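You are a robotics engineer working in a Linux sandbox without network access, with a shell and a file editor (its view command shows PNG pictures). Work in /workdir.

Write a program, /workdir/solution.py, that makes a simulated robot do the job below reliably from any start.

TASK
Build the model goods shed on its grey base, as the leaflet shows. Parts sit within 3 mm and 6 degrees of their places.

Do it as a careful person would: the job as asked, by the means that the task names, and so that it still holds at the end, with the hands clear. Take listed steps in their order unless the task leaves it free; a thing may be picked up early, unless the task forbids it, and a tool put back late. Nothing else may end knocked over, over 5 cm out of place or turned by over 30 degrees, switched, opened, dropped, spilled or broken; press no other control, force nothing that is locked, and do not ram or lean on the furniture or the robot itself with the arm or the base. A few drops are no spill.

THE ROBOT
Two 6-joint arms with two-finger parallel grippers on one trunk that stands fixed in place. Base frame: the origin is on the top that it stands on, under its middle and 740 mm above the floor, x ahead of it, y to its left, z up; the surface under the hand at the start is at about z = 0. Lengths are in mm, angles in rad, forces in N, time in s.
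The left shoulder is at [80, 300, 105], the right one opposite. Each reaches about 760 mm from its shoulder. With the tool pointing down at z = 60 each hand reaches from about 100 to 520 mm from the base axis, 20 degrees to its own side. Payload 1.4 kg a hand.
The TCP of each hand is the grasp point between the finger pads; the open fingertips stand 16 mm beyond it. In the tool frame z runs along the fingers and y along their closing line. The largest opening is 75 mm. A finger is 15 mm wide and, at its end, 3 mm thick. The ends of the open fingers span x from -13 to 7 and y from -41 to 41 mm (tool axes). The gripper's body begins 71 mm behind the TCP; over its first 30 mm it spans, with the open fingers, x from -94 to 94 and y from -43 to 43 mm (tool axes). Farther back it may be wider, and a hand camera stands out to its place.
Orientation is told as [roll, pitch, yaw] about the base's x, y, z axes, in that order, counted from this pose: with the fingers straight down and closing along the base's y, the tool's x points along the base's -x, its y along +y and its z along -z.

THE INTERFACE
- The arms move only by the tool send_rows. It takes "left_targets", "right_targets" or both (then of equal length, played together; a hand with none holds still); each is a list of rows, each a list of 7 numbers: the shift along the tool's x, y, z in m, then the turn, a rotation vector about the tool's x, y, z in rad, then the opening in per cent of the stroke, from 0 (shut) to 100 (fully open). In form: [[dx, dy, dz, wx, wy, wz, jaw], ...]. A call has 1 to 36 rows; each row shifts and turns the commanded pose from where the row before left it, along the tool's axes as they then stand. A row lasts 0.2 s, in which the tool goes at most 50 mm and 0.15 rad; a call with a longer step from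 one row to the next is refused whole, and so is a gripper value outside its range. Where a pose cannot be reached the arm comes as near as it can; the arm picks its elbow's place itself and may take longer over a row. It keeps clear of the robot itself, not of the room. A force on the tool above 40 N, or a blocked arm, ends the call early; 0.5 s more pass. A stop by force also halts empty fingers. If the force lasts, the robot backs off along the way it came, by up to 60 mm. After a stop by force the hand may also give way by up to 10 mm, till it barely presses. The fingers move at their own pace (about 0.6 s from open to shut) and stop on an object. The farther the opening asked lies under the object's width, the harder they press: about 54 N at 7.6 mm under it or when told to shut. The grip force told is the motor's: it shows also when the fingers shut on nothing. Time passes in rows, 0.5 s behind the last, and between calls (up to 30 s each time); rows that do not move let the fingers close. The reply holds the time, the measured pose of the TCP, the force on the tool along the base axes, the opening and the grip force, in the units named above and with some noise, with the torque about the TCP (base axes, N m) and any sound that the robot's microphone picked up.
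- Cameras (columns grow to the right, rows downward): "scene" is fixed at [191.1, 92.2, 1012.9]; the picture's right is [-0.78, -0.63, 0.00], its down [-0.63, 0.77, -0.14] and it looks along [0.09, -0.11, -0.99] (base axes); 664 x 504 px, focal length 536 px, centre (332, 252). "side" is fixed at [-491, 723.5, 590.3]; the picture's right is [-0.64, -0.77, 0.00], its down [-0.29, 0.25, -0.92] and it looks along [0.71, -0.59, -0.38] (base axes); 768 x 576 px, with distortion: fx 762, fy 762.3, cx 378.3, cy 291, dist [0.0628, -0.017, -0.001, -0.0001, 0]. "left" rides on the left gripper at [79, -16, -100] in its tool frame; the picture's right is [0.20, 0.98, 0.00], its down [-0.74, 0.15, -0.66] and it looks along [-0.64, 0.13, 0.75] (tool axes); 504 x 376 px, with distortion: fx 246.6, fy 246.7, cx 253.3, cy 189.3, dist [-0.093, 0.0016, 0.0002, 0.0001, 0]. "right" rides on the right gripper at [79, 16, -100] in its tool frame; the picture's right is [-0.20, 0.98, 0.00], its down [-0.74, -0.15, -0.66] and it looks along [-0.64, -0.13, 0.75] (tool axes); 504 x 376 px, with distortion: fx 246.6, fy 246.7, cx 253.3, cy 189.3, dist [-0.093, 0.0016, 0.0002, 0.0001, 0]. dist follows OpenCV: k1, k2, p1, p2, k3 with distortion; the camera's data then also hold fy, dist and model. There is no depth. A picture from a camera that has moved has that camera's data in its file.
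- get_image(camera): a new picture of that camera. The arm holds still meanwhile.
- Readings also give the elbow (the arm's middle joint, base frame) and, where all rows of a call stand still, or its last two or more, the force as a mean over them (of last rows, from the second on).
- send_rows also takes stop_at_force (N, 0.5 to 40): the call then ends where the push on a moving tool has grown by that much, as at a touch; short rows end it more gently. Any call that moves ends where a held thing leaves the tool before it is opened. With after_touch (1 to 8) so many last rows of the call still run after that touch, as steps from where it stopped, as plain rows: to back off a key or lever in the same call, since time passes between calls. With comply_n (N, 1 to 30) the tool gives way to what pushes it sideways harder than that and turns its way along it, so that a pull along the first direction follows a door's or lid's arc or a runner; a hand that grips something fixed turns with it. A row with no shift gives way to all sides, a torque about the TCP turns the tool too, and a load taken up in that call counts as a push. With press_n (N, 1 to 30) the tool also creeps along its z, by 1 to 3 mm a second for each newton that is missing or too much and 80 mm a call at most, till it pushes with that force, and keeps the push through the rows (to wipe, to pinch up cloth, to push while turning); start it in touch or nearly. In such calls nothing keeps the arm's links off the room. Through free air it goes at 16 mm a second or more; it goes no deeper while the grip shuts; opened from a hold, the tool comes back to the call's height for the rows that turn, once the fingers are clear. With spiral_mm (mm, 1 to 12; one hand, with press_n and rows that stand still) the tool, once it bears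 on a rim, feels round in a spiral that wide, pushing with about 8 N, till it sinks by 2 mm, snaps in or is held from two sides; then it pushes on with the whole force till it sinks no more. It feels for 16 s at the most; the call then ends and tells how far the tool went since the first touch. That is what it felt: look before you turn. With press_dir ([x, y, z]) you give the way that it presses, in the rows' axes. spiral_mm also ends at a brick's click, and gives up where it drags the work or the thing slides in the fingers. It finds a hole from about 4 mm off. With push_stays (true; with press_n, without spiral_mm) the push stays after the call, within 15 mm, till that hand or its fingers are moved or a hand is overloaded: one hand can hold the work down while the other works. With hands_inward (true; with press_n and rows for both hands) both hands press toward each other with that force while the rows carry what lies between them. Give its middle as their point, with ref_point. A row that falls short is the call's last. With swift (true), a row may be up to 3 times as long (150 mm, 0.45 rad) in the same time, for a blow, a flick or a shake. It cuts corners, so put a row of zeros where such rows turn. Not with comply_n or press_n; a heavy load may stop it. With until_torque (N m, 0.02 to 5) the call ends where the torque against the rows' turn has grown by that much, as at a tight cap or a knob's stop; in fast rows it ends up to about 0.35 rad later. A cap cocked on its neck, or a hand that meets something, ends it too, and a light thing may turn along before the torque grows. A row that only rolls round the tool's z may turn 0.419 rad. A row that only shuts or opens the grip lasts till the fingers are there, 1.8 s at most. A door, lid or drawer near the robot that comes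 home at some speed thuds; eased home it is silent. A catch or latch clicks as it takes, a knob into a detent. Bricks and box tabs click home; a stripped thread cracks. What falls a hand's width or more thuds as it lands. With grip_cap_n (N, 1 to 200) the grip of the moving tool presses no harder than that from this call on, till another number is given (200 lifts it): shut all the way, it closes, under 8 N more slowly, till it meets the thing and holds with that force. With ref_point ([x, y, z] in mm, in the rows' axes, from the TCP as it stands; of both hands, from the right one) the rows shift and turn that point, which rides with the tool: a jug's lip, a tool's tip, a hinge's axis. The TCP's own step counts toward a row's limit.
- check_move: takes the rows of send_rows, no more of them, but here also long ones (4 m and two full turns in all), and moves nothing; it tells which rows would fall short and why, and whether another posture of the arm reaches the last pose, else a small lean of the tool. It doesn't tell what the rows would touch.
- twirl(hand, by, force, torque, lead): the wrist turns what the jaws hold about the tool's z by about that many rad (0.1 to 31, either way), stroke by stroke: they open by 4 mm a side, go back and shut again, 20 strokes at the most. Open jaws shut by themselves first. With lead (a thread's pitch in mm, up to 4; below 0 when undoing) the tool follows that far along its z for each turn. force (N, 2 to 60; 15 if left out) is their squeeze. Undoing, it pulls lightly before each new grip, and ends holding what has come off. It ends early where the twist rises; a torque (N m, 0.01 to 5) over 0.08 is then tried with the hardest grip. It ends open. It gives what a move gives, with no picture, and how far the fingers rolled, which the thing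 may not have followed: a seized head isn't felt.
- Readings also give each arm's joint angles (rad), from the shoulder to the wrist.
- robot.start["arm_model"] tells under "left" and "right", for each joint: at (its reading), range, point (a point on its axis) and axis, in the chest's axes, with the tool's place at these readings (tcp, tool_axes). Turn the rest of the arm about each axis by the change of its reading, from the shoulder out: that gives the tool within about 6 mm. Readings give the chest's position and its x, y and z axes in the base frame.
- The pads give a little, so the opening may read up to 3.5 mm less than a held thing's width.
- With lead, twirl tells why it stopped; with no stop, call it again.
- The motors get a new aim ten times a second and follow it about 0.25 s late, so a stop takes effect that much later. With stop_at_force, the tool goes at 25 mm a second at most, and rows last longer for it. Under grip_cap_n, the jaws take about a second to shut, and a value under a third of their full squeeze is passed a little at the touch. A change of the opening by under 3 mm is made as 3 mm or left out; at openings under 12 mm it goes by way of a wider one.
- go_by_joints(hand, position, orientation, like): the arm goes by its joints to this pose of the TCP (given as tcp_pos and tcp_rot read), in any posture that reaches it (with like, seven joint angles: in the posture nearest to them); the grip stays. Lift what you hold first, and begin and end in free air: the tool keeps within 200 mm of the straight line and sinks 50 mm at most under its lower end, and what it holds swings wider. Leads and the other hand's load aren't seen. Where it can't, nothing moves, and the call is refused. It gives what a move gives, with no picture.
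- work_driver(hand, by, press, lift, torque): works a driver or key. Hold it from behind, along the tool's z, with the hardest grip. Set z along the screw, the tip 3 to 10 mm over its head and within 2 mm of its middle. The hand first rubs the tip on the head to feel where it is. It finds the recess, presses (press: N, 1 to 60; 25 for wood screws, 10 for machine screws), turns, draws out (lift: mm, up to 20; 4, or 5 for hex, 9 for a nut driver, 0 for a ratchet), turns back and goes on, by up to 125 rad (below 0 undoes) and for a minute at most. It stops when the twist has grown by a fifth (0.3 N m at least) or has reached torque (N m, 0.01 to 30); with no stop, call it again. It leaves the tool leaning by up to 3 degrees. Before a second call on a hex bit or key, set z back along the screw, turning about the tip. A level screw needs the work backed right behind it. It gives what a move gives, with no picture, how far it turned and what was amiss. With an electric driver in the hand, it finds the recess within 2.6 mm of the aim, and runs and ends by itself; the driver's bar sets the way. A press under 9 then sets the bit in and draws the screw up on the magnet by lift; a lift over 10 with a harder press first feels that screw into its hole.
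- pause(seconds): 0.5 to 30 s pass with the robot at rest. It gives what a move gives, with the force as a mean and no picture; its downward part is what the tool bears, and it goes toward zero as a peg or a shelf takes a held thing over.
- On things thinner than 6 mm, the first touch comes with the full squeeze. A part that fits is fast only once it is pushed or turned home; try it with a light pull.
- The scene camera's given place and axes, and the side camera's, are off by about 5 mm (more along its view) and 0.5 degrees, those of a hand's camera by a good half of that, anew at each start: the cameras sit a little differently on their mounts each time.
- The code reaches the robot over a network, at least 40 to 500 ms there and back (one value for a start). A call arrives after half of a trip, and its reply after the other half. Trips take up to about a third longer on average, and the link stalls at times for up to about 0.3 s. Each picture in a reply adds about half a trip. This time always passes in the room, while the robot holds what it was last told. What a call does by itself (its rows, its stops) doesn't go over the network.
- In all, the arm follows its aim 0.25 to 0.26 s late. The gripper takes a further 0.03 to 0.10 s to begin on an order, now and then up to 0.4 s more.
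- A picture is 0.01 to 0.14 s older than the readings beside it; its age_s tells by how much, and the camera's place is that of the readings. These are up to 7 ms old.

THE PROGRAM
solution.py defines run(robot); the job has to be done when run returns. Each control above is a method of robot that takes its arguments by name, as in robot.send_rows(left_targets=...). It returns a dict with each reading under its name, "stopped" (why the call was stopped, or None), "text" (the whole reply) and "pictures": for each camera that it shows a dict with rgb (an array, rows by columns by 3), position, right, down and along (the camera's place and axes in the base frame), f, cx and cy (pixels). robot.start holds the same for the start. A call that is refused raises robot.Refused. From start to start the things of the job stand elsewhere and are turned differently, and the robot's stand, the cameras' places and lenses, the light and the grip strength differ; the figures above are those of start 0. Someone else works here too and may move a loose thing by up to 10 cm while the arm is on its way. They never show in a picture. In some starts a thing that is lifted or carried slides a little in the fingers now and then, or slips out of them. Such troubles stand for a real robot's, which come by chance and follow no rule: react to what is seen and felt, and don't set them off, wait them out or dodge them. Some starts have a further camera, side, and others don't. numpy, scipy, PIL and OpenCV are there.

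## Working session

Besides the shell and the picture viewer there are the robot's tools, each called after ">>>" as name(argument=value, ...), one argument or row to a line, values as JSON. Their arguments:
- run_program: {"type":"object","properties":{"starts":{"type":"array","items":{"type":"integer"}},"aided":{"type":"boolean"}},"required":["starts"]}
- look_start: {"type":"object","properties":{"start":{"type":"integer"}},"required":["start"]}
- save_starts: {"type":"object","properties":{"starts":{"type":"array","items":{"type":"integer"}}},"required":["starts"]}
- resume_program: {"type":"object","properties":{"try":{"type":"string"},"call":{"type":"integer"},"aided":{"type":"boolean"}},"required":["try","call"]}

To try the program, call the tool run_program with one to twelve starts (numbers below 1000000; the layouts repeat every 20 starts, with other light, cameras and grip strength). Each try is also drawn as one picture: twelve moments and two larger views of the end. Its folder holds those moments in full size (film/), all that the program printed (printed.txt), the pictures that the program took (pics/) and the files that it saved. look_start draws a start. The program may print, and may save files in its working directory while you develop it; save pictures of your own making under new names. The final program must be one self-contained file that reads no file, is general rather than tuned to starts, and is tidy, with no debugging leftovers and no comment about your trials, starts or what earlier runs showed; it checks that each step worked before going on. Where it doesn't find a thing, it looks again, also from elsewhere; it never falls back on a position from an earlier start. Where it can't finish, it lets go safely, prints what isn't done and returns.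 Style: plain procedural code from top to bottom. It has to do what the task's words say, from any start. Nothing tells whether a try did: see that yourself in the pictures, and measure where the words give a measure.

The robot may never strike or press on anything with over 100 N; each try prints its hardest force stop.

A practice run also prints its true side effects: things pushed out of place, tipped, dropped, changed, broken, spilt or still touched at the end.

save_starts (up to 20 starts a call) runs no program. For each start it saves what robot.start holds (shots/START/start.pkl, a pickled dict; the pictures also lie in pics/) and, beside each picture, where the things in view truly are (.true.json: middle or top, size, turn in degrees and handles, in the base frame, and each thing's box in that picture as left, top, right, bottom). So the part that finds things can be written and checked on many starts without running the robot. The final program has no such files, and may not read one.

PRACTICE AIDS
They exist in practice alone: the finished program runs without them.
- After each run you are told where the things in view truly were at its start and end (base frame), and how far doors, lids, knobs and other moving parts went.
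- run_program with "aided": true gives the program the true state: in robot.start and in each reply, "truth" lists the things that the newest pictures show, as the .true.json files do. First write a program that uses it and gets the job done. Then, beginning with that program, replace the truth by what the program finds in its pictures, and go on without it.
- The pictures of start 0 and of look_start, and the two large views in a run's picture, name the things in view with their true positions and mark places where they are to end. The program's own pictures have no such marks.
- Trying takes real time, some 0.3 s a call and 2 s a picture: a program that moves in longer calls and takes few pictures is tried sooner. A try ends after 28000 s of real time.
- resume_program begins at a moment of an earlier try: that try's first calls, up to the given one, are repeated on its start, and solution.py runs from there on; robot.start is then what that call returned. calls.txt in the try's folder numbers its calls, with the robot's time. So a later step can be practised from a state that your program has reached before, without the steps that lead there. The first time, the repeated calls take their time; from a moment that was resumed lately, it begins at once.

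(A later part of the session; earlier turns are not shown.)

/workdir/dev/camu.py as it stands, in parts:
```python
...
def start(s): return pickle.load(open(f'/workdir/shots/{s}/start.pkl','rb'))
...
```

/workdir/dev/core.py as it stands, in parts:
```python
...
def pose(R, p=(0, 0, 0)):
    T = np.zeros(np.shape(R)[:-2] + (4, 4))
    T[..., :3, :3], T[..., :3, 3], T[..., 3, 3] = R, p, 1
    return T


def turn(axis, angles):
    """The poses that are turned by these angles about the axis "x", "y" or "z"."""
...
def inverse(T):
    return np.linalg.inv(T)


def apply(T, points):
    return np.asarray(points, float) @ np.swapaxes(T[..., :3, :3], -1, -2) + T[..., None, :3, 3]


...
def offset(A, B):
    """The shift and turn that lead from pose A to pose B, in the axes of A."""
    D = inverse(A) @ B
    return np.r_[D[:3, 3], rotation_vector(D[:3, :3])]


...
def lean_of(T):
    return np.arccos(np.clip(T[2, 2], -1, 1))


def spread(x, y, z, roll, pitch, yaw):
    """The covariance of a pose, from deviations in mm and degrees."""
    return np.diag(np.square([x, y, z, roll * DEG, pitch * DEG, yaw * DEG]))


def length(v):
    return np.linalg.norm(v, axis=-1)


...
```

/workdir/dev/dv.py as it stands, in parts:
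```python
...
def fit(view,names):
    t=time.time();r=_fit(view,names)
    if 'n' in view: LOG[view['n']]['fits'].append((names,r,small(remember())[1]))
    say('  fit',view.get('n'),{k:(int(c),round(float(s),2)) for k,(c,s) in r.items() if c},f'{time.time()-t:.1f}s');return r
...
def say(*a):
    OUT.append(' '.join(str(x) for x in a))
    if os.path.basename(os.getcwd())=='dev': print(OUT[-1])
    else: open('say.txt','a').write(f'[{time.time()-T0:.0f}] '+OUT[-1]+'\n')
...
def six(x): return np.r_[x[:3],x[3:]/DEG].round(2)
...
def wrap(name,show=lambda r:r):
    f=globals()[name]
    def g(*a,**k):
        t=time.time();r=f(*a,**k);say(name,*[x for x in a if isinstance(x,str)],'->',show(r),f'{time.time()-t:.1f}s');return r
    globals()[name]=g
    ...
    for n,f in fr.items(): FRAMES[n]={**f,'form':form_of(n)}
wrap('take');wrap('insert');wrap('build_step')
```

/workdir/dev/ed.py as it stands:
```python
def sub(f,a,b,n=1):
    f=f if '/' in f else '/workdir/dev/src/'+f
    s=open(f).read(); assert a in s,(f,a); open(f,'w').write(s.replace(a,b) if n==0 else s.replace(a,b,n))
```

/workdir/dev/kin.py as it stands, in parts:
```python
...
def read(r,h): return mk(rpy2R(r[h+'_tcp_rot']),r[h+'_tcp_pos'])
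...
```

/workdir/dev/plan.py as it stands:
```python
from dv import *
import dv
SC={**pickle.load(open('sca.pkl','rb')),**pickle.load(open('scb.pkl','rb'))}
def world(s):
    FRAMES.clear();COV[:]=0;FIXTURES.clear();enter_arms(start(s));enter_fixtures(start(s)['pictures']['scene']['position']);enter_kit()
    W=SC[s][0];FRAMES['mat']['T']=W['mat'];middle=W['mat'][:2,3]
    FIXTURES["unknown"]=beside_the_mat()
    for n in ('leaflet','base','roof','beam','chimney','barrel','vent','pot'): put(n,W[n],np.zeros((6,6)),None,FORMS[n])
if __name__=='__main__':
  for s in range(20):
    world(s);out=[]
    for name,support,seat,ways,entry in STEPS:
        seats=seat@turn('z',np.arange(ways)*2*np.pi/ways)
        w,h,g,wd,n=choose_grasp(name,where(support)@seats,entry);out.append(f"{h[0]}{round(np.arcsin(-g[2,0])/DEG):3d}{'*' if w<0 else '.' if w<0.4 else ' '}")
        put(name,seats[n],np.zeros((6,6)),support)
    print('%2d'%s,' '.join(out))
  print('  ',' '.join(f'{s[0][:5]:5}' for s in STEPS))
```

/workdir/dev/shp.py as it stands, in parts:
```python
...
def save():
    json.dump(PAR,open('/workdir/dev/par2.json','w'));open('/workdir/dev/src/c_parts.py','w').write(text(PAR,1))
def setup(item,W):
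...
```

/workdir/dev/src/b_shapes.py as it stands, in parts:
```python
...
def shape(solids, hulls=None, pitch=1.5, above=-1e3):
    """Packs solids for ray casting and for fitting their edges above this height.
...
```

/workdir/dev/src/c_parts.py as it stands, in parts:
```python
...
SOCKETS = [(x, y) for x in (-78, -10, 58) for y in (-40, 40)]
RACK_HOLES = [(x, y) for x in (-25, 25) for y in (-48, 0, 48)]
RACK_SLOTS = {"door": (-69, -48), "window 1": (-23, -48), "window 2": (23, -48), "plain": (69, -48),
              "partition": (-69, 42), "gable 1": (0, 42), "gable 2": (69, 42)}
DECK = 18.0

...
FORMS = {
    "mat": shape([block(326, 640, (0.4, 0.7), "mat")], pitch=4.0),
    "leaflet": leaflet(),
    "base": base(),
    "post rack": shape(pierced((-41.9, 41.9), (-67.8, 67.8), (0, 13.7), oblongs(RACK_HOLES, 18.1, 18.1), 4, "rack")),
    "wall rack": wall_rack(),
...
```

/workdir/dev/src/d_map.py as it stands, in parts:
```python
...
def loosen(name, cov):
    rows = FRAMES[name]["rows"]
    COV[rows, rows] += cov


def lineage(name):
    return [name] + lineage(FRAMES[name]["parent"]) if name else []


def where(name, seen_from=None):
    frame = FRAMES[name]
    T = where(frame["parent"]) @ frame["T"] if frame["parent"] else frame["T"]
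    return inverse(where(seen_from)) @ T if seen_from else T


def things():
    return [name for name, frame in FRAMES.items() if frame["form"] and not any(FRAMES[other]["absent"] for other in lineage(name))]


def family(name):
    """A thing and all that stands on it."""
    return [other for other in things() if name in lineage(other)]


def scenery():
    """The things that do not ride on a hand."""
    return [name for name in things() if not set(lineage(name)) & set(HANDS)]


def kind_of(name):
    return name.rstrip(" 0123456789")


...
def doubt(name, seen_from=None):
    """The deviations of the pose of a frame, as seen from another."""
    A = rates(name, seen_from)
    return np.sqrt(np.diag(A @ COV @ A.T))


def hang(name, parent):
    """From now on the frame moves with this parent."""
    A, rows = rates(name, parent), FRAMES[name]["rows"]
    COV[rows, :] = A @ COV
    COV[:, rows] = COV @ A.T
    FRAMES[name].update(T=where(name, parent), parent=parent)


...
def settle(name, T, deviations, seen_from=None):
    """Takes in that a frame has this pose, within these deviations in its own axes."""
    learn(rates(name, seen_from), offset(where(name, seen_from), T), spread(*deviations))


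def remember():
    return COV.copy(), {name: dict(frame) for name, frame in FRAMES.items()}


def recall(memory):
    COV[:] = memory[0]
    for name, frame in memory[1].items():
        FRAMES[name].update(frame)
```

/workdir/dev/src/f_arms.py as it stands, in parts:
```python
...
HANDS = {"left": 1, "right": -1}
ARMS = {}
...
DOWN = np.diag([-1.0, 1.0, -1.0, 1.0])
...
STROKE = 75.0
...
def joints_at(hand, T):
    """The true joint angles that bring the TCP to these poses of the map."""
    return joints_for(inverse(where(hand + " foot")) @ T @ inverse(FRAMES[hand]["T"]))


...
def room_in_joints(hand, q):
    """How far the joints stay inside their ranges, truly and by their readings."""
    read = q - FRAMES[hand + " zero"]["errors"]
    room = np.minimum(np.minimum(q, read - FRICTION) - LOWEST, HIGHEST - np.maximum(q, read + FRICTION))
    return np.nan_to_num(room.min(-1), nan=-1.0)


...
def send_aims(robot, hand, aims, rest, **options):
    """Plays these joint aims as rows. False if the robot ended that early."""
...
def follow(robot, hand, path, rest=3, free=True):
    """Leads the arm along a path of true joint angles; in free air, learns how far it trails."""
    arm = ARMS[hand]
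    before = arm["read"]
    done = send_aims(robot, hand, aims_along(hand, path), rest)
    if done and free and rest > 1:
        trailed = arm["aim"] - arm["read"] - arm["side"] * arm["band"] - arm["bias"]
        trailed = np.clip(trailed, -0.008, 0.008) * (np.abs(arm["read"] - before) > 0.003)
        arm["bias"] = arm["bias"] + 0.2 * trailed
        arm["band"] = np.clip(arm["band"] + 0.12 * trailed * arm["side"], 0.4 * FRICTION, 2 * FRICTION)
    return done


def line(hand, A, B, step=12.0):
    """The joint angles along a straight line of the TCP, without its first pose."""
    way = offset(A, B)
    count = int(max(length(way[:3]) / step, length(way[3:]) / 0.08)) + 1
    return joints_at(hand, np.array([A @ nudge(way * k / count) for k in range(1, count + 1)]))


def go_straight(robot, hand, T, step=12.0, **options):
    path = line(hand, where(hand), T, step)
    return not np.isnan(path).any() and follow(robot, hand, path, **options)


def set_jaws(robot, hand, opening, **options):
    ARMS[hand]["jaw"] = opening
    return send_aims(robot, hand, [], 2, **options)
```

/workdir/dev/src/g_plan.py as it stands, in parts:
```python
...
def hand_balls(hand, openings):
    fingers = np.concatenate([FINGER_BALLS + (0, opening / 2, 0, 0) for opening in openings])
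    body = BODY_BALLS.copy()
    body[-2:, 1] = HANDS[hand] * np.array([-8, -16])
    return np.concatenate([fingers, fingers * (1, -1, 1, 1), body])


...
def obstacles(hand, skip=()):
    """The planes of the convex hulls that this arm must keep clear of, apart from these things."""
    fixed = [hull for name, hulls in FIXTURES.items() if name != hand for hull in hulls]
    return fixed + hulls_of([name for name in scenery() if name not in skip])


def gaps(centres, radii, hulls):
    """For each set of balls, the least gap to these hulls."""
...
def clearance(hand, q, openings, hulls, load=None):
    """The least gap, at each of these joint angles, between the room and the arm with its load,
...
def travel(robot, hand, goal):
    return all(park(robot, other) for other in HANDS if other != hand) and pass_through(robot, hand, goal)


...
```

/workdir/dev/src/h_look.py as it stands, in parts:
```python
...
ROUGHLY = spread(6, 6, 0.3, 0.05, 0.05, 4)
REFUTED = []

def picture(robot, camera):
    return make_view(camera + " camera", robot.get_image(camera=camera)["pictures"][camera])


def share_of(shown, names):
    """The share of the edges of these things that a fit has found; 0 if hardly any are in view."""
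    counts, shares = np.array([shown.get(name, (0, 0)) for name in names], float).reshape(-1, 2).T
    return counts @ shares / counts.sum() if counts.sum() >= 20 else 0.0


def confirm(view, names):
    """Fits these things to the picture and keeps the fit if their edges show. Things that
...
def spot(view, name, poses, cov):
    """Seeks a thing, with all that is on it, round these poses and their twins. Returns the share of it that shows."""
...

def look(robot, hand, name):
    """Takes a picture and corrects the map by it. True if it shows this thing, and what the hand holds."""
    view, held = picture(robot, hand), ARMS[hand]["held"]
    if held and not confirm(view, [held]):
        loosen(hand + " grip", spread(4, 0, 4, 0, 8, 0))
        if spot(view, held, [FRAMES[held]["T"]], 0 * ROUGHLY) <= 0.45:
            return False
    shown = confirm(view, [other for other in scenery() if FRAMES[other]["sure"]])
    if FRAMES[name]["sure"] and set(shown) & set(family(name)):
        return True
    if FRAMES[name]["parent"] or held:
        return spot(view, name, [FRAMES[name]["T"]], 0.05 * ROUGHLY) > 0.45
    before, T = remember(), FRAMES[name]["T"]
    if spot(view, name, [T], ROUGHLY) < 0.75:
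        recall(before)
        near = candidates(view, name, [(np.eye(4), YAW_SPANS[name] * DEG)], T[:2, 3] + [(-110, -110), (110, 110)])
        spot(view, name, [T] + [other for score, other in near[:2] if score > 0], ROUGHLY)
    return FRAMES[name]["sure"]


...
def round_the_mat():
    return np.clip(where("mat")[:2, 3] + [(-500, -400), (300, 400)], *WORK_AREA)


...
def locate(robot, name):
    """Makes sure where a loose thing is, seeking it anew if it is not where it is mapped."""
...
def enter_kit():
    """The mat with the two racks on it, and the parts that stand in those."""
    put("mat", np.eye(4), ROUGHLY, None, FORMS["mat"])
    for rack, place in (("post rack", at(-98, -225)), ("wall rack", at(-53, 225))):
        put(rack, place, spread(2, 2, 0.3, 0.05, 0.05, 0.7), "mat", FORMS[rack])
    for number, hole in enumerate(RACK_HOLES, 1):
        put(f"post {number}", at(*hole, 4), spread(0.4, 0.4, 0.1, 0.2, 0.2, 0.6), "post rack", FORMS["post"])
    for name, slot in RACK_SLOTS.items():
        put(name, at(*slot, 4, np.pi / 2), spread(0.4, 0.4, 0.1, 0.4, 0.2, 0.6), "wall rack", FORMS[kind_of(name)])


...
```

```bash
cd /workdir/dev; cat > src/i_grasp.py <<'E'


# ---------------------------------------------------------------- choosing a grasp

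# In how many ways each kind of part looks the same when it is turned about its upright axis.
WAYS = {"post": 4, "chimney": 4, "barrel": 18, "pot": 18, "roof": 1}
# Where the pads may press each kind of part: the point, the turn of their closing line from the
# part's y axis in degrees, the part's width there, and how far beyond the TCP that point may lie.
WALL_HOLDS = [((x, 0, z), 0, 5.5, (0, 6)) for x in (-7, 0, 7) for z in (44, 53)] + [((0, 0, 45), 90, 58.8, (12,))]
GABLE_HOLDS = [((x, 0, z), 0, 5.5, (0,)) for x in (-8, 0, 8) for z in (42, 54, 66)] + [((0, 0, 55), 90, 70.8, (12,))]
HOLDS = {
    "post": [((0, 0, 57), 0, 16, (0, 9))],
    "plain": WALL_HOLDS, "window": WALL_HOLDS, "door": WALL_HOLDS, "gable": GABLE_HOLDS, "partition": GABLE_HOLDS,
    "beam": [((x, 0, 7), 0, 10, (9, 11)) for x in (-62, -42, -34, -26, 26, 34, 42, 62)],
    "roof": [((x, 0, 46), across, 12, (9, 11)) for x in (-10, 0, 10) for across in (0, 180)],
    "chimney": [((0, 0, 36), 0, 21.8, (-8, 0, 7))],
    "vent": [((0, 0, 23), 0, 17, (0, 4, 9)), ((0, 0, 23), 90, 24.8, (0, 4, 9))],
    "barrel": [((0, 0, 22), 0, 21.4, (0, 5, 9))],
    "pot": [((0, 0, 19), 0, 13.3, (3, 6, 9))],
}
JAW_ROOM = 15.0  # by how much the fingers open wider than the part


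def symmetries(name):
    ways = WAYS.get(kind_of(name), 2)
    return turn("z", np.arange(ways) * 2 * np.pi / ways)


def grasps(hand, name):
    """The poses of the TCP on a part in which the hand touches it with the pads alone,
    the part's width at each, and how firm each is."""
    found = []
    tilts = turn("y", np.arange(-180, 180, 10) * DEG) @ DOWN
    for point, across, width, depths in HOLDS[kind_of(name)]:
        balls = hand_balls(hand, [width + 2])
        for depth in depths:
            poses = at(*point, across * DEG) @ tilts @ at(z=-depth)
            free = gaps(apply(poses, balls[:, :3]), balls[:, 3], FRAMES[name]["form"]["planes"]) > 0
            found += [(T, width, 1 - depth / 50 - length(point[:2]) / 400) for T in poses[free]]
    return [np.array(column) for column in zip(*found)]


def headroom(name, T, grasp):
    """How far the hand must rise from this grasp to be clear above the part in pose T."""
    top = apply(T, FRAMES[name]["form"]["outline"])[..., 2].max(-1)
    return top + 28 - (T @ grasp)[..., 2, 3]


def ease(hand, name, T, poses, widths, entry):
    """How well the hand gets down, with each grasp, to the part in pose T or in a pose that looks the same:
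    up to 1, and below 0 if it does not."""
    tools = T @ symmetries(name)[:, None] @ poses
    heights = np.maximum(headroom(name, T, symmetries(name)[:, None] @ poses), entry + 10)[..., None] * (0, 0.2, 0.5, 1)
    q = joints_at(hand, at(z=heights, yaw=0 * heights) @ tools[:, :, None])
    room = room_in_joints(hand, q).min(-1)
    worth, hulls = np.full(room.shape, -99.0), obstacles(hand, family(name))
    for width in np.unique(widths):
        some = (room > 0.01) & (tools[..., 2, 2] < -0.4) & (widths == width)
        if some.any():
            gap = clearance(hand, q[some], (width, min(width + JAW_ROOM, STROKE)), hulls).min(1)
            tilt = np.abs(np.arcsin(-tools[some][:, 2, 0]) - 5 * DEG)
            worth[some] = np.where(gap > 0.3, (np.minimum(gap, 10) / 20 + np.minimum(room[some], 0.12) / 0.24) * (1 - 0.4 * tilt), gap - 1)
    return worth


def spare_places(name):
    """Places (support, pose on it, depth) where a part can be put down for a new grasp: its
    place in a rack, and free spots on the table, where it stands up or lies as it does now."""
    outline, hulls = FRAMES[name]["form"]["outline"], obstacles(None, family(name) + ["mat"])[1:]
    places = [(*RACKED[name], 10)] if name in RACKED else []
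    rests = [] if name in RACKED else [np.eye(4)]
    if lean_of(where(name)) > 45 * DEG and not FRAMES[name]["parent"]:
        rests.append(pose(where(name)[:3, :3], (0, 0, -(outline @ where(name)[2, :3]).min())))
    for rest in rests:
        spots = RANDOM.uniform(*np.clip(round_the_mat(), (150, -900), (500, 900)), (600, 2))
        poses = at(*spots.T, yaw=RANDOM.uniform(-np.pi, np.pi, len(spots))) @ rest
        solid_points = np.concatenate([outline, (outline + outline.mean(0)) / 2])
        places += [(None, T, 8) for T in poses[gaps(apply(poses, solid_points), 0, hulls) > 20][:30]]
    return places


def pose_of(place):
    return where(place[0]) @ place[1] if place[0] else place[1]


def plan_move(name, goal):
    """The best next move of a part toward its goal: the hand, the grasp, the part's width there and the
    place to bring it to, which is a spare one if no grasp serves both for taking it and for the goal."""
    options = {hand: grasps(hand, name) for hand in HANDS}

    def eases(T, entry):
        return {hand: ease(hand, name, T, *options[hand][:2], entry) for hand in HANDS}

    def best(start, end, place):
        moves = []
        for hand, (poses, widths, firmness) in options.items():
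            low, high = np.sort([start[hand].max(0), end[hand].max(0)], 0)
            worth = np.where(low > 0, (low + 0.2 * high) * firmness, low)
            k = worth.argmax()
            before, after = symmetries(name)[[start[hand][:, k].argmax(), end[hand][:, k].argmax()]]
            moves.append((worth[k], hand, before @ poses[k], widths[k], (place[0], place[1] @ after @ inverse(before), place[2])))
        return max(moves, key=first)

    here, there = eases(where(name), 0), eases(pose_of(goal), goal[2])
    moves = [best(here, there, goal)]
    for place in spare_places(name) if moves[0][0] < 0.2 else []:
        between = eases(pose_of(place), place[2])
        worth, *move = best(here, between, place)
        onward = max(best(between, there, goal)[0], 0.01)
        moves.append((0.6 * min(worth, onward) + 0.02 * (worth + onward) * (worth > 0), *move))
    worth, *move = max(moves, key=first)
    say("STEP", name, move[0], round(worth, 2), "tilt", round(np.arcsin(-(where(name) @ move[1])[2, 0]) / DEG), move[1][:3, 3], move[3][0], move[3][1][:3, 3])
    return move if worth > 0 else None


def spare_place(hand, name):
    """The best place to put down the part that this hand holds."""
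    grasp, width = where(hand, name)[None], np.array([ARMS[hand]["width"]])
    worths = [(worth, (place[0], place[1] @ turned, place[2])) for place in spare_places(name)
              for worth, turned in zip(ease(hand, name, pose_of(place), grasp, width, place[2])[:, 0], symmetries(name))]
    return max(worths, key=first)[1]
E
cat > src/j_build.py <<'E'


# ---------------------------------------------------------------- taking and setting parts

GRIP_FORCE = 35.0
CLOSING = spread(0.2, 3.0, 0.2, 3.0, 0.2, 3.0)
BUMPED = spread(0.5, 0.5, 0.02, 0.01, 0.01, 0.3)
PRESSED = spread(1.0, 1.0, 1.5, 0.4, 0.4, 0.2)
RELEASED = spread(0.7, 0.7, 1.0, 1.2, 1.2, 1.2)


def holds(hand):
    return ARMS[hand]["opening"] > 0.7 * ARMS[hand]["width"] - 1.5


def rise(robot, hand, height):
    """Lifts the hand straight up by this much, or as far as the joints allow."""
    path = line(hand, where(hand), at(z=height) @ where(hand))
    path = path[np.cumprod(room_in_joints(hand, path) > -0.01).astype(bool)]
    return len(path) > 0 and follow(robot, hand, path, free=False)


def relax(robot, hand):
    """Takes the push off the arm without moving it."""
    arm = ARMS[hand]
    arm["side"] = np.zeros(6)
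    send_aims(robot, hand, [arm["read"] + arm["bias"]], 1)


def approach(robot, hand, name, grasp, height, within):
    """Brings the open hand to this height over its grasp, looking and correcting till it is about that near."""
    for patience in (1.0, 1.0, 1.6, 2.2, 2.8):
        goal = at(z=height) @ where(name) @ grasp
        say("  approach", round(height), six(offset(where(hand), goal)), six(doubt(name, hand)))
        if length(goal[:3, 3] - where(hand)[:3, 3]) < within * patience:
            return True
        go_straight(robot, hand, goal)
        if not look(robot, hand, name):
            break
    return False


def take(robot, hand, name, grasp, width):
    """Picks a part up. True if the fingers have closed on it."""
    arm, grip, lift = ARMS[hand], hand + " grip", headroom(name, where(name), grasp)
    arm.update(jaw=width + JAW_ROOM, width=width)
    if not (travel(robot, hand, joints_at(hand, at(z=lift) @ where(name) @ grasp)) and look(robot, hand, name)
            and approach(robot, hand, name, grasp, lift, 3.5)):
        return False
    near = approach(robot, hand, name, grasp, 0, 1.5)
    if near:
        relax(robot, hand)
        set_jaws(robot, hand, 0, grip_cap_n=GRIP_FORCE)
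        send_aims(robot, hand, [], 4)
    say("  opening", arm["opening"], width)
    if not (near and width - 4 < arm["opening"] < width + 2):
        set_jaws(robot, hand, width + JAW_ROOM)
        rise(robot, hand, lift)
        FRAMES[name]["sure"] = False
        return False
    if FRAMES[name]["parent"]:
        loosen(FRAMES[name]["parent"], BUMPED)
    put(grip, grasp, np.zeros((6, 6)), name)
    hang(grip, hand)
    put(name, inverse(grasp), np.zeros((6, 6)), grip)
    loosen(grip, CLOSING)
    settle(grip, np.eye(4), (30, 0.15, 30, 0.3, 30, 0.4), hand)
    say("  grip", six(offset(np.eye(4), FRAMES[grip]["T"])), six(doubt(grip, hand)))
    arm["held"] = name
    rise(robot, hand, max(30, 100 - where(name)[2, 3]))
    return True


def insert(robot, hand, name, support, seat, entry):
    """Brings the held part down into its seat; where it meets the rim, lifts it and aims anew.
    True if it has gone all the way."""
    def tool_at(height, aside=(0, 0)):
        return at(*aside, height) @ pose_of((support, seat)) @ inverse(where(name, hand))

    def height():
        return where(name)[2, 3] - pose_of((support, seat))[2, 3]

    def watch():
        seen = holds(hand) and look(robot, hand, support)
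        say("  seen", seen, six(offset(seat, where(name, support))), six(doubt(name, support)[:3].tolist() + [0] * 3)[:3], "grip", six(offset(np.eye(4), FRAMES[hand + " grip"]["T"])))
        return seen

    def lower(heights, aside):
        follow(robot, hand, joints_at(hand, np.array([tool_at(z, aside) for z in heights])), free=False)
        say("  lowered, by readings", six(offset(seat, where(name, support))))
        loosen(hand, PRESSED)
        if support:
            loosen(lineage(support)[-1], BUMPED)
        seen = watch()
        loosen(hand, PRESSED)
        return seen

    home = min(entry / 2, 3.5)
    hovers = joints_at(hand, np.array([tool_at(entry + gap) for gap in (30, 20, 10)]))
    if not (holds(hand) and travel(robot, hand, hovers[np.minimum(room_in_joints(hand, hovers), 0.02).argmax()]) and watch()):
        return False
    for attempt in range(12):
        go_straight(robot, hand, tool_at(entry + 5), step=6)
        if not (watch() and lower(np.linspace(entry + 4, max(entry - 9, -4), 6), RANDOM.normal(0, min(0.12 * attempt, 0.7), 2))):
            return False
        if home < height() < entry - 4 and not lower(np.linspace(height(), -4, int(height() / 6) + 2)[1:], (0, 0)):
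            return False
        if height() <= home:
            say("TAPS", name, attempt + 1)
            return True
        loosen(hand + " grip", 2 * CREEP)
        rise(robot, hand, entry + 12 - height())
    return False


def let_go(robot, hand, support):
    """Opens the fingers, leaves the part on this support, lifts the hand off it and looks at it."""
    arm = ARMS[hand]
    name = arm["held"]
    relax(robot, hand)
    hang(name, support)
    loosen(name, RELEASED)
    arm["held"] = None
    set_jaws(robot, hand, arm["width"] + JAW_ROOM)
    rise(robot, hand, headroom(name, where(name), where(hand, name)))
    look(robot, hand, name)


def move_part(robot, name, goal):
    """Makes one move of a part toward its goal. One that does not go in is put down for a new grasp."""
    move = plan_move(name, goal)
    if not (move and take(robot, move[0], name, *move[1:3])):
        return
    hand, place = move[0], move[3]
    if not insert(robot, hand, name, *place) and holds(hand):
        rise(robot, hand, place[2] + 10)
        place = spare_place(hand, name)
        say("NOTE aside", name, place[0], place[1][:3, 3])
        insert(robot, hand, name, *place)
    if holds(hand):
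        let_go(robot, hand, place[0])
    else:
        say("NOTE dropped", name, where(name)[:3, 3])
        hang(name, None)
        FRAMES[name]["absent"], ARMS[hand]["held"] = True, None


# ---------------------------------------------------------------- the job

# The leaflet's steps: each part with what it sits on, its seat there, and how far above the seat it enters.
STEPS = {
    **{f"post {number}": ("base", at(x, y, 4), 14) for number, (x, y) in enumerate(SOCKETS, 1)},
    "partition": ("base", at(-10, 0, DECK, np.pi / 2), 60.5),
    "gable 1": ("base", at(-78, 0, DECK, np.pi / 2), 60.5),
    "gable 2": ("base", at(58, 0, DECK, np.pi / 2), 60.5),
    "plain": ("base", at(-44, 40, DECK), 60.5),
    "window 1": ("base", at(24, 40, DECK), 60.5),
    "door": ("base", at(-44, -40, DECK), 60.5),
    "window 2": ("base", at(24, -40, DECK), 60.5),
    "beam": ("base", at(-10, 0, 98), 12),
    "roof": ("base", at(-10, 0, 75), 12),
    "chimney": ("roof", at(50, 0, 43.2), 9),
    "vent": ("roof", at(-47, 0, 43.2), 9),
    "barrel": ("base", at(85, -36, 14), 4),
    "pot": ("chimney", at(0, 0, 33.3), 8),
}


def nearest_seat(name):
    support, seat, _ = STEPS[name]
    return min(seat @ symmetries(name), key=lambda T: length(offset(T, where(name, support))[3:]))


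def seated(name):
    """Whether the part has been seen in its seat."""
    miss = offset(nearest_seat(name), where(name, STEPS[name][0]))
    return (FRAMES[name]["sure"] and name in things() and length(miss[:2]) < 2.6 and abs(miss[2]) < 3.2
            and length(miss[3:5]) < 4 * DEG and (abs(miss[5]) < 4.5 * DEG or len(symmetries(name)) > 4))


def build_step(robot, name):
    """Sets one part, in several moves if need be. True if it has been seen in its seat."""
    for _ in range(6):
        if not all(FRAMES[thing]["sure"] or locate(robot, thing) for thing in ("base", name)):
            break
        if not seated(name):
            move_part(robot, name, STEPS[name])
        say("  seated?", name, FRAMES[name]["sure"], six(offset(nearest_seat(name), where(name, STEPS[name][0]))), six(doubt(name, STEPS[name][0])))
        if seated(name):
            settle(name, nearest_seat(name), (0.5, 0.5, 0.4, 0.4, 0.4, 1.5 if len(symmetries(name)) < 5 else 30), STEPS[name][0])
            return True
    return False
E
python - <<'E'
from ed import sub
sub('h_look.py','''def look(robot, hand, name):
    """Takes a picture and corrects the map by it. True if it shows this thing, and what the hand holds."""
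    view, held = picture(robot, hand), ARMS[hand]["held"]
    if held and not confirm(view, [held]):
        loosen(hand + " grip", spread(4, 0, 4, 0, 8, 0))
        if spot(view, held, [FRAMES[held]["T"]], 0 * ROUGHLY) <= 0.45:
            return False
    shown = confirm(view, [other for other in scenery() if FRAMES[other]["sure"]])
    if FRAMES[name]["sure"] and set(shown) & set(family(name)):
        return True
''','''def check_grip(view, hand):
    """Fits the held part where it has been in the fingers or, if that shows clearly more of it, where it has slid to."""
    held, grip, before = ARMS[hand]["held"], hand + " grip", remember()
    loosen(grip, CREEP)
    results = [(0.4, remember()), (share_of(fit(view, [held]), [held]), remember())]
    recall(before)
    FRAMES[grip]["T"] = FRAMES[grip]["T"] @ at(*where(grip)[2, :3] * -5)
    loosen(grip, SLID)
    fit(view, [held])
    results.append((share_of(fit(view, [held]), [held]) - 0.1, remember()))
    say("  NOTE slid" if results[2][0] > max(results[1][0], 0.4) else "  grip shares", results[1][0], results[2][0] + 0.1, six(offset(before[1][grip]["T"], FRAMES[grip]["T"])))
    recall(max(results, key=first)[1])


def look(robot, hand, name):
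    """Takes a picture and corrects the map by it. True if it shows this thing, or none is asked for."""
    view, held = picture(robot, hand), ARMS[hand]["held"]
    if held:
        check_grip(view, hand)
    shown = confirm(view, [other for other in scenery() if FRAMES[other]["sure"]])
    if not name or FRAMES[name]["sure"] and set(shown) & set(family(name)):
        return True
    FRAMES[name]["sure"] = False
''')
sub('h_look.py','REFUTED = []','''CREEP, SLID = spread(0.15, 0.02, 0.3, 0.05, 0.2, 0.05), spread(3, 0, 5, 0, 5, 0)
REFUTED = []''')
sub('h_look.py','''    for number, hole in enumerate(RACK_HOLES, 1):
        put(f"post {number}", at(*hole, 4), spread(0.4, 0.4, 0.1, 0.2, 0.2, 0.6), "post rack", FORMS["post"])
    for name, slot in RACK_SLOTS.items():
        put(name, at(*slot, 4, np.pi / 2), spread(0.4, 0.4, 0.1, 0.4, 0.2, 0.6), "wall rack", FORMS[kind_of(name)])
''','''    for name, (rack, place) in RACKED.items():
        put(name, place, spread(0.4, 0.4, 0.1, 0.3, 0.2, 0.6), rack, FORMS[kind_of(name)])
''')
sub('c_parts.py','DECK = 18.0','''RACKED = {**{f"post {number}": ("post rack", at(*hole, 4)) for number, hole in enumerate(RACK_HOLES, 1)},
          **{name: ("wall rack", at(*slot, 4, np.pi / 2)) for name, slot in RACK_SLOTS.items()}}
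DECK = 18.0''')
sub('f_arms.py','''(np.abs(arm["read"] - before) > 0.003)''','''((np.abs(arm["read"] - before) > 0.003) | (trailed * arm["side"] > 0))''')
sub('./dv.py',"wrap('take');wrap('insert');wrap('build_step')","wrap('take');wrap('insert');wrap('build_step');wrap('plan_move',lambda r:r is not None)")
s=open('plan.py').read()
s=s[:s.index("if __name__")]+'''if __name__=='__main__':
  dv.say=lambda *a:None
  for s in map(int,sys.argv[1:]) if sys.argv[1:] else range(20):
    world(s);out=[];t=time.time()
    for name,goal in STEPS.items():
        o=''
        for k in range(4):
            m=plan_move(name,goal)
            if not m: o+='*';break
            h,g,wd,pl=m;o+=f"{h[0]}{round(np.arcsin(-(where(name)@g)[2,0])/DEG):3d}"
            put(name,pl[1],np.zeros((6,6)),pl[0])
            if pl[0]==goal[0]: break
            o+='>'
        put(name,goal[1],np.zeros((6,6)),goal[0]);out.append(o)
    print('%2d'%s,' '.join(out),round(time.time()-t))
  print('  ',' '.join(f'{s[:4]:4}' for s in STEPS))
'''
open('plan.py','w').write(s)
E
OMP_NUM_THREADS=1 python plan.py
```

```text
 0 r 10 r 10 r 10 r 10 r 20 r 10 r 40 r 40 l 20 l 30 l 20 l 10>l 10>l 10>l 10> l 30 l 20 r-20 l 50 r 50 l 50 r 30 1
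 1 r 10 r 10 r 10 r 10 r 10 r 10 l 10 l 10 l 20 l 20 l 20 r 10 l 30 l 10 r 10 l 30 r 10 r  0 r 20 1
 2 r 10 r 10 r 10 r 10 r 10 r 10 l 20 r 40 l 20 r 20 r 20 r 10 r 20 l-20 r 10 l 30 l  0>r-30 l  0 l 30 1
 3 r 10 r 10 r 10 r 10 r 10 r 10 l 10 l 10 l 20 l 20 l 20 l 10 l 20 l 10 r 10 r 20 l 50 r 50 r 20 1
 4 r 10 r 10 r 10 r 10 r 10 r 10 l 20 l 10 l 20 l 30 r 20 l 10 l 20 l 10 r 10 r 20 l 50 r 50 r 20 2
 5 r 20 r 10 r 10 r 10 r 10 r 10 l 20 l 20 l 10 l 40 r 20 r 10 l 20 l 20 r 10 r 20 r 50 * r 20 5
 6 r 10 r 20 r 10 r 10 r 10 r 10 l 10>l 10>l 10>l 10> l 10 r 50 l 20 l 30 l 10>l 10>l 10>l 10> r 30 * r 20 r 20 r 50 r 50 r 20 4
 7 r 10 r 10 r 10 r 10 r 10 r 10 l 10 l 10 l 20 l 20 l 20 l 10 l 20 l 10 r 10 l 20 l 30>l-30 r-40 r 20 2
 8 r 10 r 10 r 10 r 10 r 10 r 10 r 40 l 10 l-30 l 20 r 20 l 10 l 20 l 10 r 10 l 30 * r-40 r 20 2
 9 r 10 r 10 r 10 r 10 r 10 r 10 l 20 l 10 r 50 l 20 r 20 l 10 l 30 l 10 r 10 l 30 r  0>r 50 r 50 r 20 2
10 r  0 r  0 r 10 r 10 r 10 r 10 l 20 l 10 r 40 l 20 r 20 l 10 l 20 l 10 * r 20 r 50 r 50 r 20 2
11 r 10 r 10 r 10 r 10 r 10 r 10 r 40 r 40 l 10 l 20 l 20 r 10 l 20 r 10 r 10 l 20 r 10 r  0 l 20 2
12 r 10 r 10 r 10 r 10 r 10 r 10 r 10 r 10 r 10 r 20 r 20 r 10 r 20 r  0 r 10 r 20 r 10 r  0 r 20 1
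13 r 10 r 10 r 10 r 10 r 10 r 10 l 10 l 10 l 20 l 20 l 20 l 10 l 20 l 10 r 10 l 20 l 50 r 50 r 20 2
14 r 10 r 20 r 10 r 10 r 10 r 10 l 20 l 10 l 30 l 30 r 20 r 10 r 20 l-10 r 10 r 20 l  0>r-30 r 50 r 20 2
15 r 20 r 30 r 10 r 20 r 10 r 10 l 20 l 10 l 30 l 30 r 30 l 10 l 20 l 10 r 20 r 20 l 50 r-40 l 30 1
16 r  0 r 10 r 10 r 10 r 10 l 20 l 10 l 10 l 20 l 20 l 20 l 10 l 20 l 10 l 50 l 30 r 50 r  0>r  0>r  0>r  0> l 20 17
17 r 10 r 20 r 10 r 10 r 10 r 10 l 20 l 10 l-20 l 20 r 20 l 10 l 20 l 10 r 20 l 40 l 50 r 50 r 20 1
18 r 10 r 10 r 10 r 10 r 10 r 10 r 40 r 40 l 20 l 20 l 20 r 10 l 20 r 10 r 10 r 20 r 10 l 50 l 30 1
19 r 10 r 20 r 10 r 10 r 10 r 10 l 20 l 10 l 30 l 20 r 20 l 10 l 20 l 10 r 10 r 20 r 50 r 50 l 30 1
   post post post post post post part gabl gabl plai wind door wind beam roof chim vent barr pot 
```

```bash
cd /workdir/dev; python - <<'E'
from ed import sub
sub('i_grasp.py','''def ease(hand, name, T, poses, widths, entry):
    """How well the hand gets down, with each grasp, to the part in pose T or in a pose that looks the same:
    up to 1, and below 0 if it does not."""
    tools = T @ symmetries(name)[:, None] @ poses
    heights = np.maximum(headroom(name, T, symmetries(name)[:, None] @ poses), entry + 10)[..., None] * (0, 0.2, 0.5, 1)
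''','''def ease(hand, name, T, poses, widths, entry=None):
    """How well the hand takes the part from pose T with each grasp or, given the depth of its seat, sets it
    there, for each turn of the part that looks the same: up to 1, and below 0 if it does not."""
    poses = symmetries(name)[:, None] @ poses
    tools = T @ poses
    heights = (np.full(tools.shape[:2], entry + 10) if entry else headroom(name, T, poses))[..., None] * (0, 0.2, 0.5, 1)
''')
sub('i_grasp.py','''            tilt = np.abs(np.arcsin(-tools[some][:, 2, 0]) - 5 * DEG)
            worth[some] = np.where(gap > 0.3, (np.minimum(gap, 10) / 20 + np.minimum(room[some], 0.12) / 0.24) * (1 - 0.4 * tilt), gap - 1)
''','''            upright = np.exp(-(np.arcsin(-tools[some][:, 2, 0]) - 5 * DEG) ** 2)
            worth[some] = np.where(gap > 0.3, np.sqrt(np.clip(gap / 8, 0, 1) * np.minimum(room[some] / 0.1, 1)) * upright, gap - 1)
''')
sub('i_grasp.py','def eases(T, entry):','def eases(T, entry=None):')
sub('i_grasp.py','''    here, there = eases(where(name), 0), eases(pose_of(goal), goal[2])
    moves = [best(here, there, goal)]
    for place in spare_places(name) if moves[0][0] < 0.2 else []:
        between = eases(pose_of(place), place[2])
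        worth, *move = best(here, between, place)
        onward = max(best(between, there, goal)[0], 0.01)
        moves.append((0.6 * min(worth, onward) + 0.02 * (worth + onward) * (worth > 0), *move))
''','''    here, there = eases(where(name)), eases(pose_of(goal), goal[2])
    moves = [best(here, there, goal)]
    for place in spare_places(name) if moves[0][0] < 0.3 else []:
        worth, *move = best(here, eases(pose_of(place), place[2]), place)
        if worth > 0:
            onward = best(eases(pose_of(place)), there, goal)[0]
            moves.append((max(min(worth, onward) - 0.15, 0) + 0.01 * (worth + max(onward, 0)), *move))
''')
E
OMP_NUM_THREADS=1 python plan.py; cat diag.py
```

```text
 0 r 10 r 10 r 10 r 10 r 20 r 10 l-20 r 40 l 20 l 30 l 20 l 10>l 10>l 10>l 10> l 30 l 20 r-10 l 50 r 10 l-20 r 20 2
 1 r 10 r 10 r 10 r 10 r 10 r 10 l 10 l 10 l 20 l 20 l 20 r 10 l 20 l  0 r 10 l 30 r 10 r  0 l 20 1
 2 r 10 r 10 r 10 r 10 r 10 r 10 l 20 r 40 l 20 r 20 r 20 r 10 r 20 l-20 r 10 l 30 l  0>r-30 l-10 l 30 2
 3 r 10 r 10 r 10 r 10 r 10 r 10 l 10 l 10 l 20 l 20 l 20 l 10 l 20 l 10 r 10 l 20 l 10 r 50 r 10 2
 4 r 10 r 10 r 10 r 10 r 10 r 10 l 20 l 10 l 20 l 30 r 20 l 10 l 20 l 10 r 10 r 10 l 50 r-10 r 20 1
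 5 r 10 r 10 r 10 r 10 r 10 r 10 l 20 l 20 l 10 l 40 r 20 r 10 l 20 l 20 r 10 r 10 r 50 * r-20 8
 6 r 10 r 10 r 10 r 10 r 10 r 10 l 10 l 10 r 50 l 20 l 30 l 10>l 10>l 10>l 10> r 30 * r 10 r 20 r 50 r 50 r 20 2
 7 r 10 r 10 r 10 r 10 r 10 r 10 l 10 l 10 l 20 l 20 l 20 l 10 l 20 l  0 r 10 r 10 l 30>l 10 l  0 r 20 2
 8 r 10 r 10 r 10 r 10 r 10 r 10 l-10 l 10 l-30 l 20 r 20 l 10 l 20 l 10 r 10 l 30 * r-10 r 20 2
 9 r 10 r 10 r 10 r 10 r 10 r 10 l 20 l 10 r 50 l 20 r 20 l 10 l 30 l 10 r 10 l 30 r 10 r 50 r 20 1
10 r  0 r  0 r 10 r 10 r 10 r 10 l 20 l 10 r 40 l 20 r 20 l 10 l 20 l 10 * r 10 r 50 r-10 r 20 2
11 r 10 r 10 r 10 r 10 r 10 r 10 r 40 r 40 l 10 l 20 l 20 r 10 l 20 l 10 r  0 l 20 r 10 r-10 l 20 1
12 r 10 r 10 r 10 r 10 r 10 r 10 r 10 r 10 r 10 r 20 r 20 r 10 r 20 r  0 r  0 r 10 r 10 r-10 r 20 1
13 r 10 r 10 r 10 r 10 r 10 r 10 l 10 l 10 l 20 l 20 l 20 l 10 l 20 l  0 r 10 r 10 l 50 l  0 r 20 2
14 r 10 r 10 r 10 r 10 r 10 r 10 l 20 l 10 l 20 l 30 r 20 r 10 r 20 l-10 r 10 r 10 l  0>r-30 r-10 r 20 2
15 r 10 r 30 r 10 r 10 r 10 r 10 l 20 l 10 l 30 l 30 r 30 l 10 l 20 l 10 r 20 r 20 l 50 r-10 l 30 1
16 r 10 r 10 l 10 r 10 r 10 l 20 l 10 l 10 l 20 l 20 l 20 l 10 l 20 l  0 r 10>r 20 l 20 r 10 l  0>r 10>r  0>r  0> l 20 30
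17 r 10 r 10 r 10 r 10 r 10 r 10 l 20 l 10 l-20 l 20 r 20 l 10 l 20 l 10 r 10 r 10 l 50 r 50 r 20 1
18 r 10 r 10 r 10 r 10 r 10 r 10 l-20 r 40 l 20 l 20 l 20 r 10 l 20 r  0 r 10 r 20 r 10 l-20 l 20 1
19 r 10 r 10 r 10 r 10 r 10 r 10 l 20 l 10 l 30 l 20 r 20 l 10 l 20 l 10 r 10 r 20 r 50 r-10 l 30 1
   post post post post post post part gabl gabl plai wind door wind beam roof chim vent barr pot 
from plan import *
def named(hand,skip):
    d={n:h for n,h in FIXTURES.items() if n!=hand};d.update({n:hulls_of([n]) for n in scenery() if n not in skip});return d
def why(hand,T,heights,opening,skip):
    q=joints_at(hand,at(z=np.array(heights),yaw=np.zeros(len(heights)))@T);room=room_in_joints(hand,q)
    if room.min()<=0.01:
        k=room.argmin();return f'joint{np.nan_to_num(np.minimum(q[k]-LOWEST,HIGHEST-q[k]),nan=-9).argmin()+1}@{heights[k]:.0f} {room.min():.2f}'
    g={n:clearance(hand,q,opening,h).min() for n,h in named(hand,skip).items()};g['own']=clearance(hand,q,opening,[]).min()-0.01;n=min(g,key=g.get);return f'{n} {g[n]:.1f}'
for s in range(20):
    world(s)
    for name,support,seat,ways,entry in STEPS:
        seats=seat@turn('z',np.arange(ways)*2*np.pi/ways)
        w,h,g,wd,n=choose_grasp(name,where(support)@seats,entry)
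        if w<0.0:
            poses,widths=grasps(kind_of(name));o=[]
            for hand in HANDS:
                hulls=obstacles(hand,family(name));tk=ease(hand,where(name)@poses,(0,22,45),widths+TAKING_ROOM,hulls)
                gv=np.max([ease(hand,where(support)@t@poses,(0,entry/2,entry+10),widths+GIVING_ROOM,hulls) for t in seats],0);o.append(f'{hand[0]} take {(tk>0).sum()} give {(gv>0).sum()}')
            print(s,name,f'{w:.1f}',h[0],round(np.arcsin(-g[2,0])/DEG),'|',why(h,where(name)@g,(0,22,45),wd+TAKING_ROOM,family(name)),'|',why(h,where(support)@seats[n]@g,(0,entry/2,entry+10),wd+GIVING_ROOM,family(name)),'|',*o)
        put(name,seats[n],np.zeros((6,6)),support)
```

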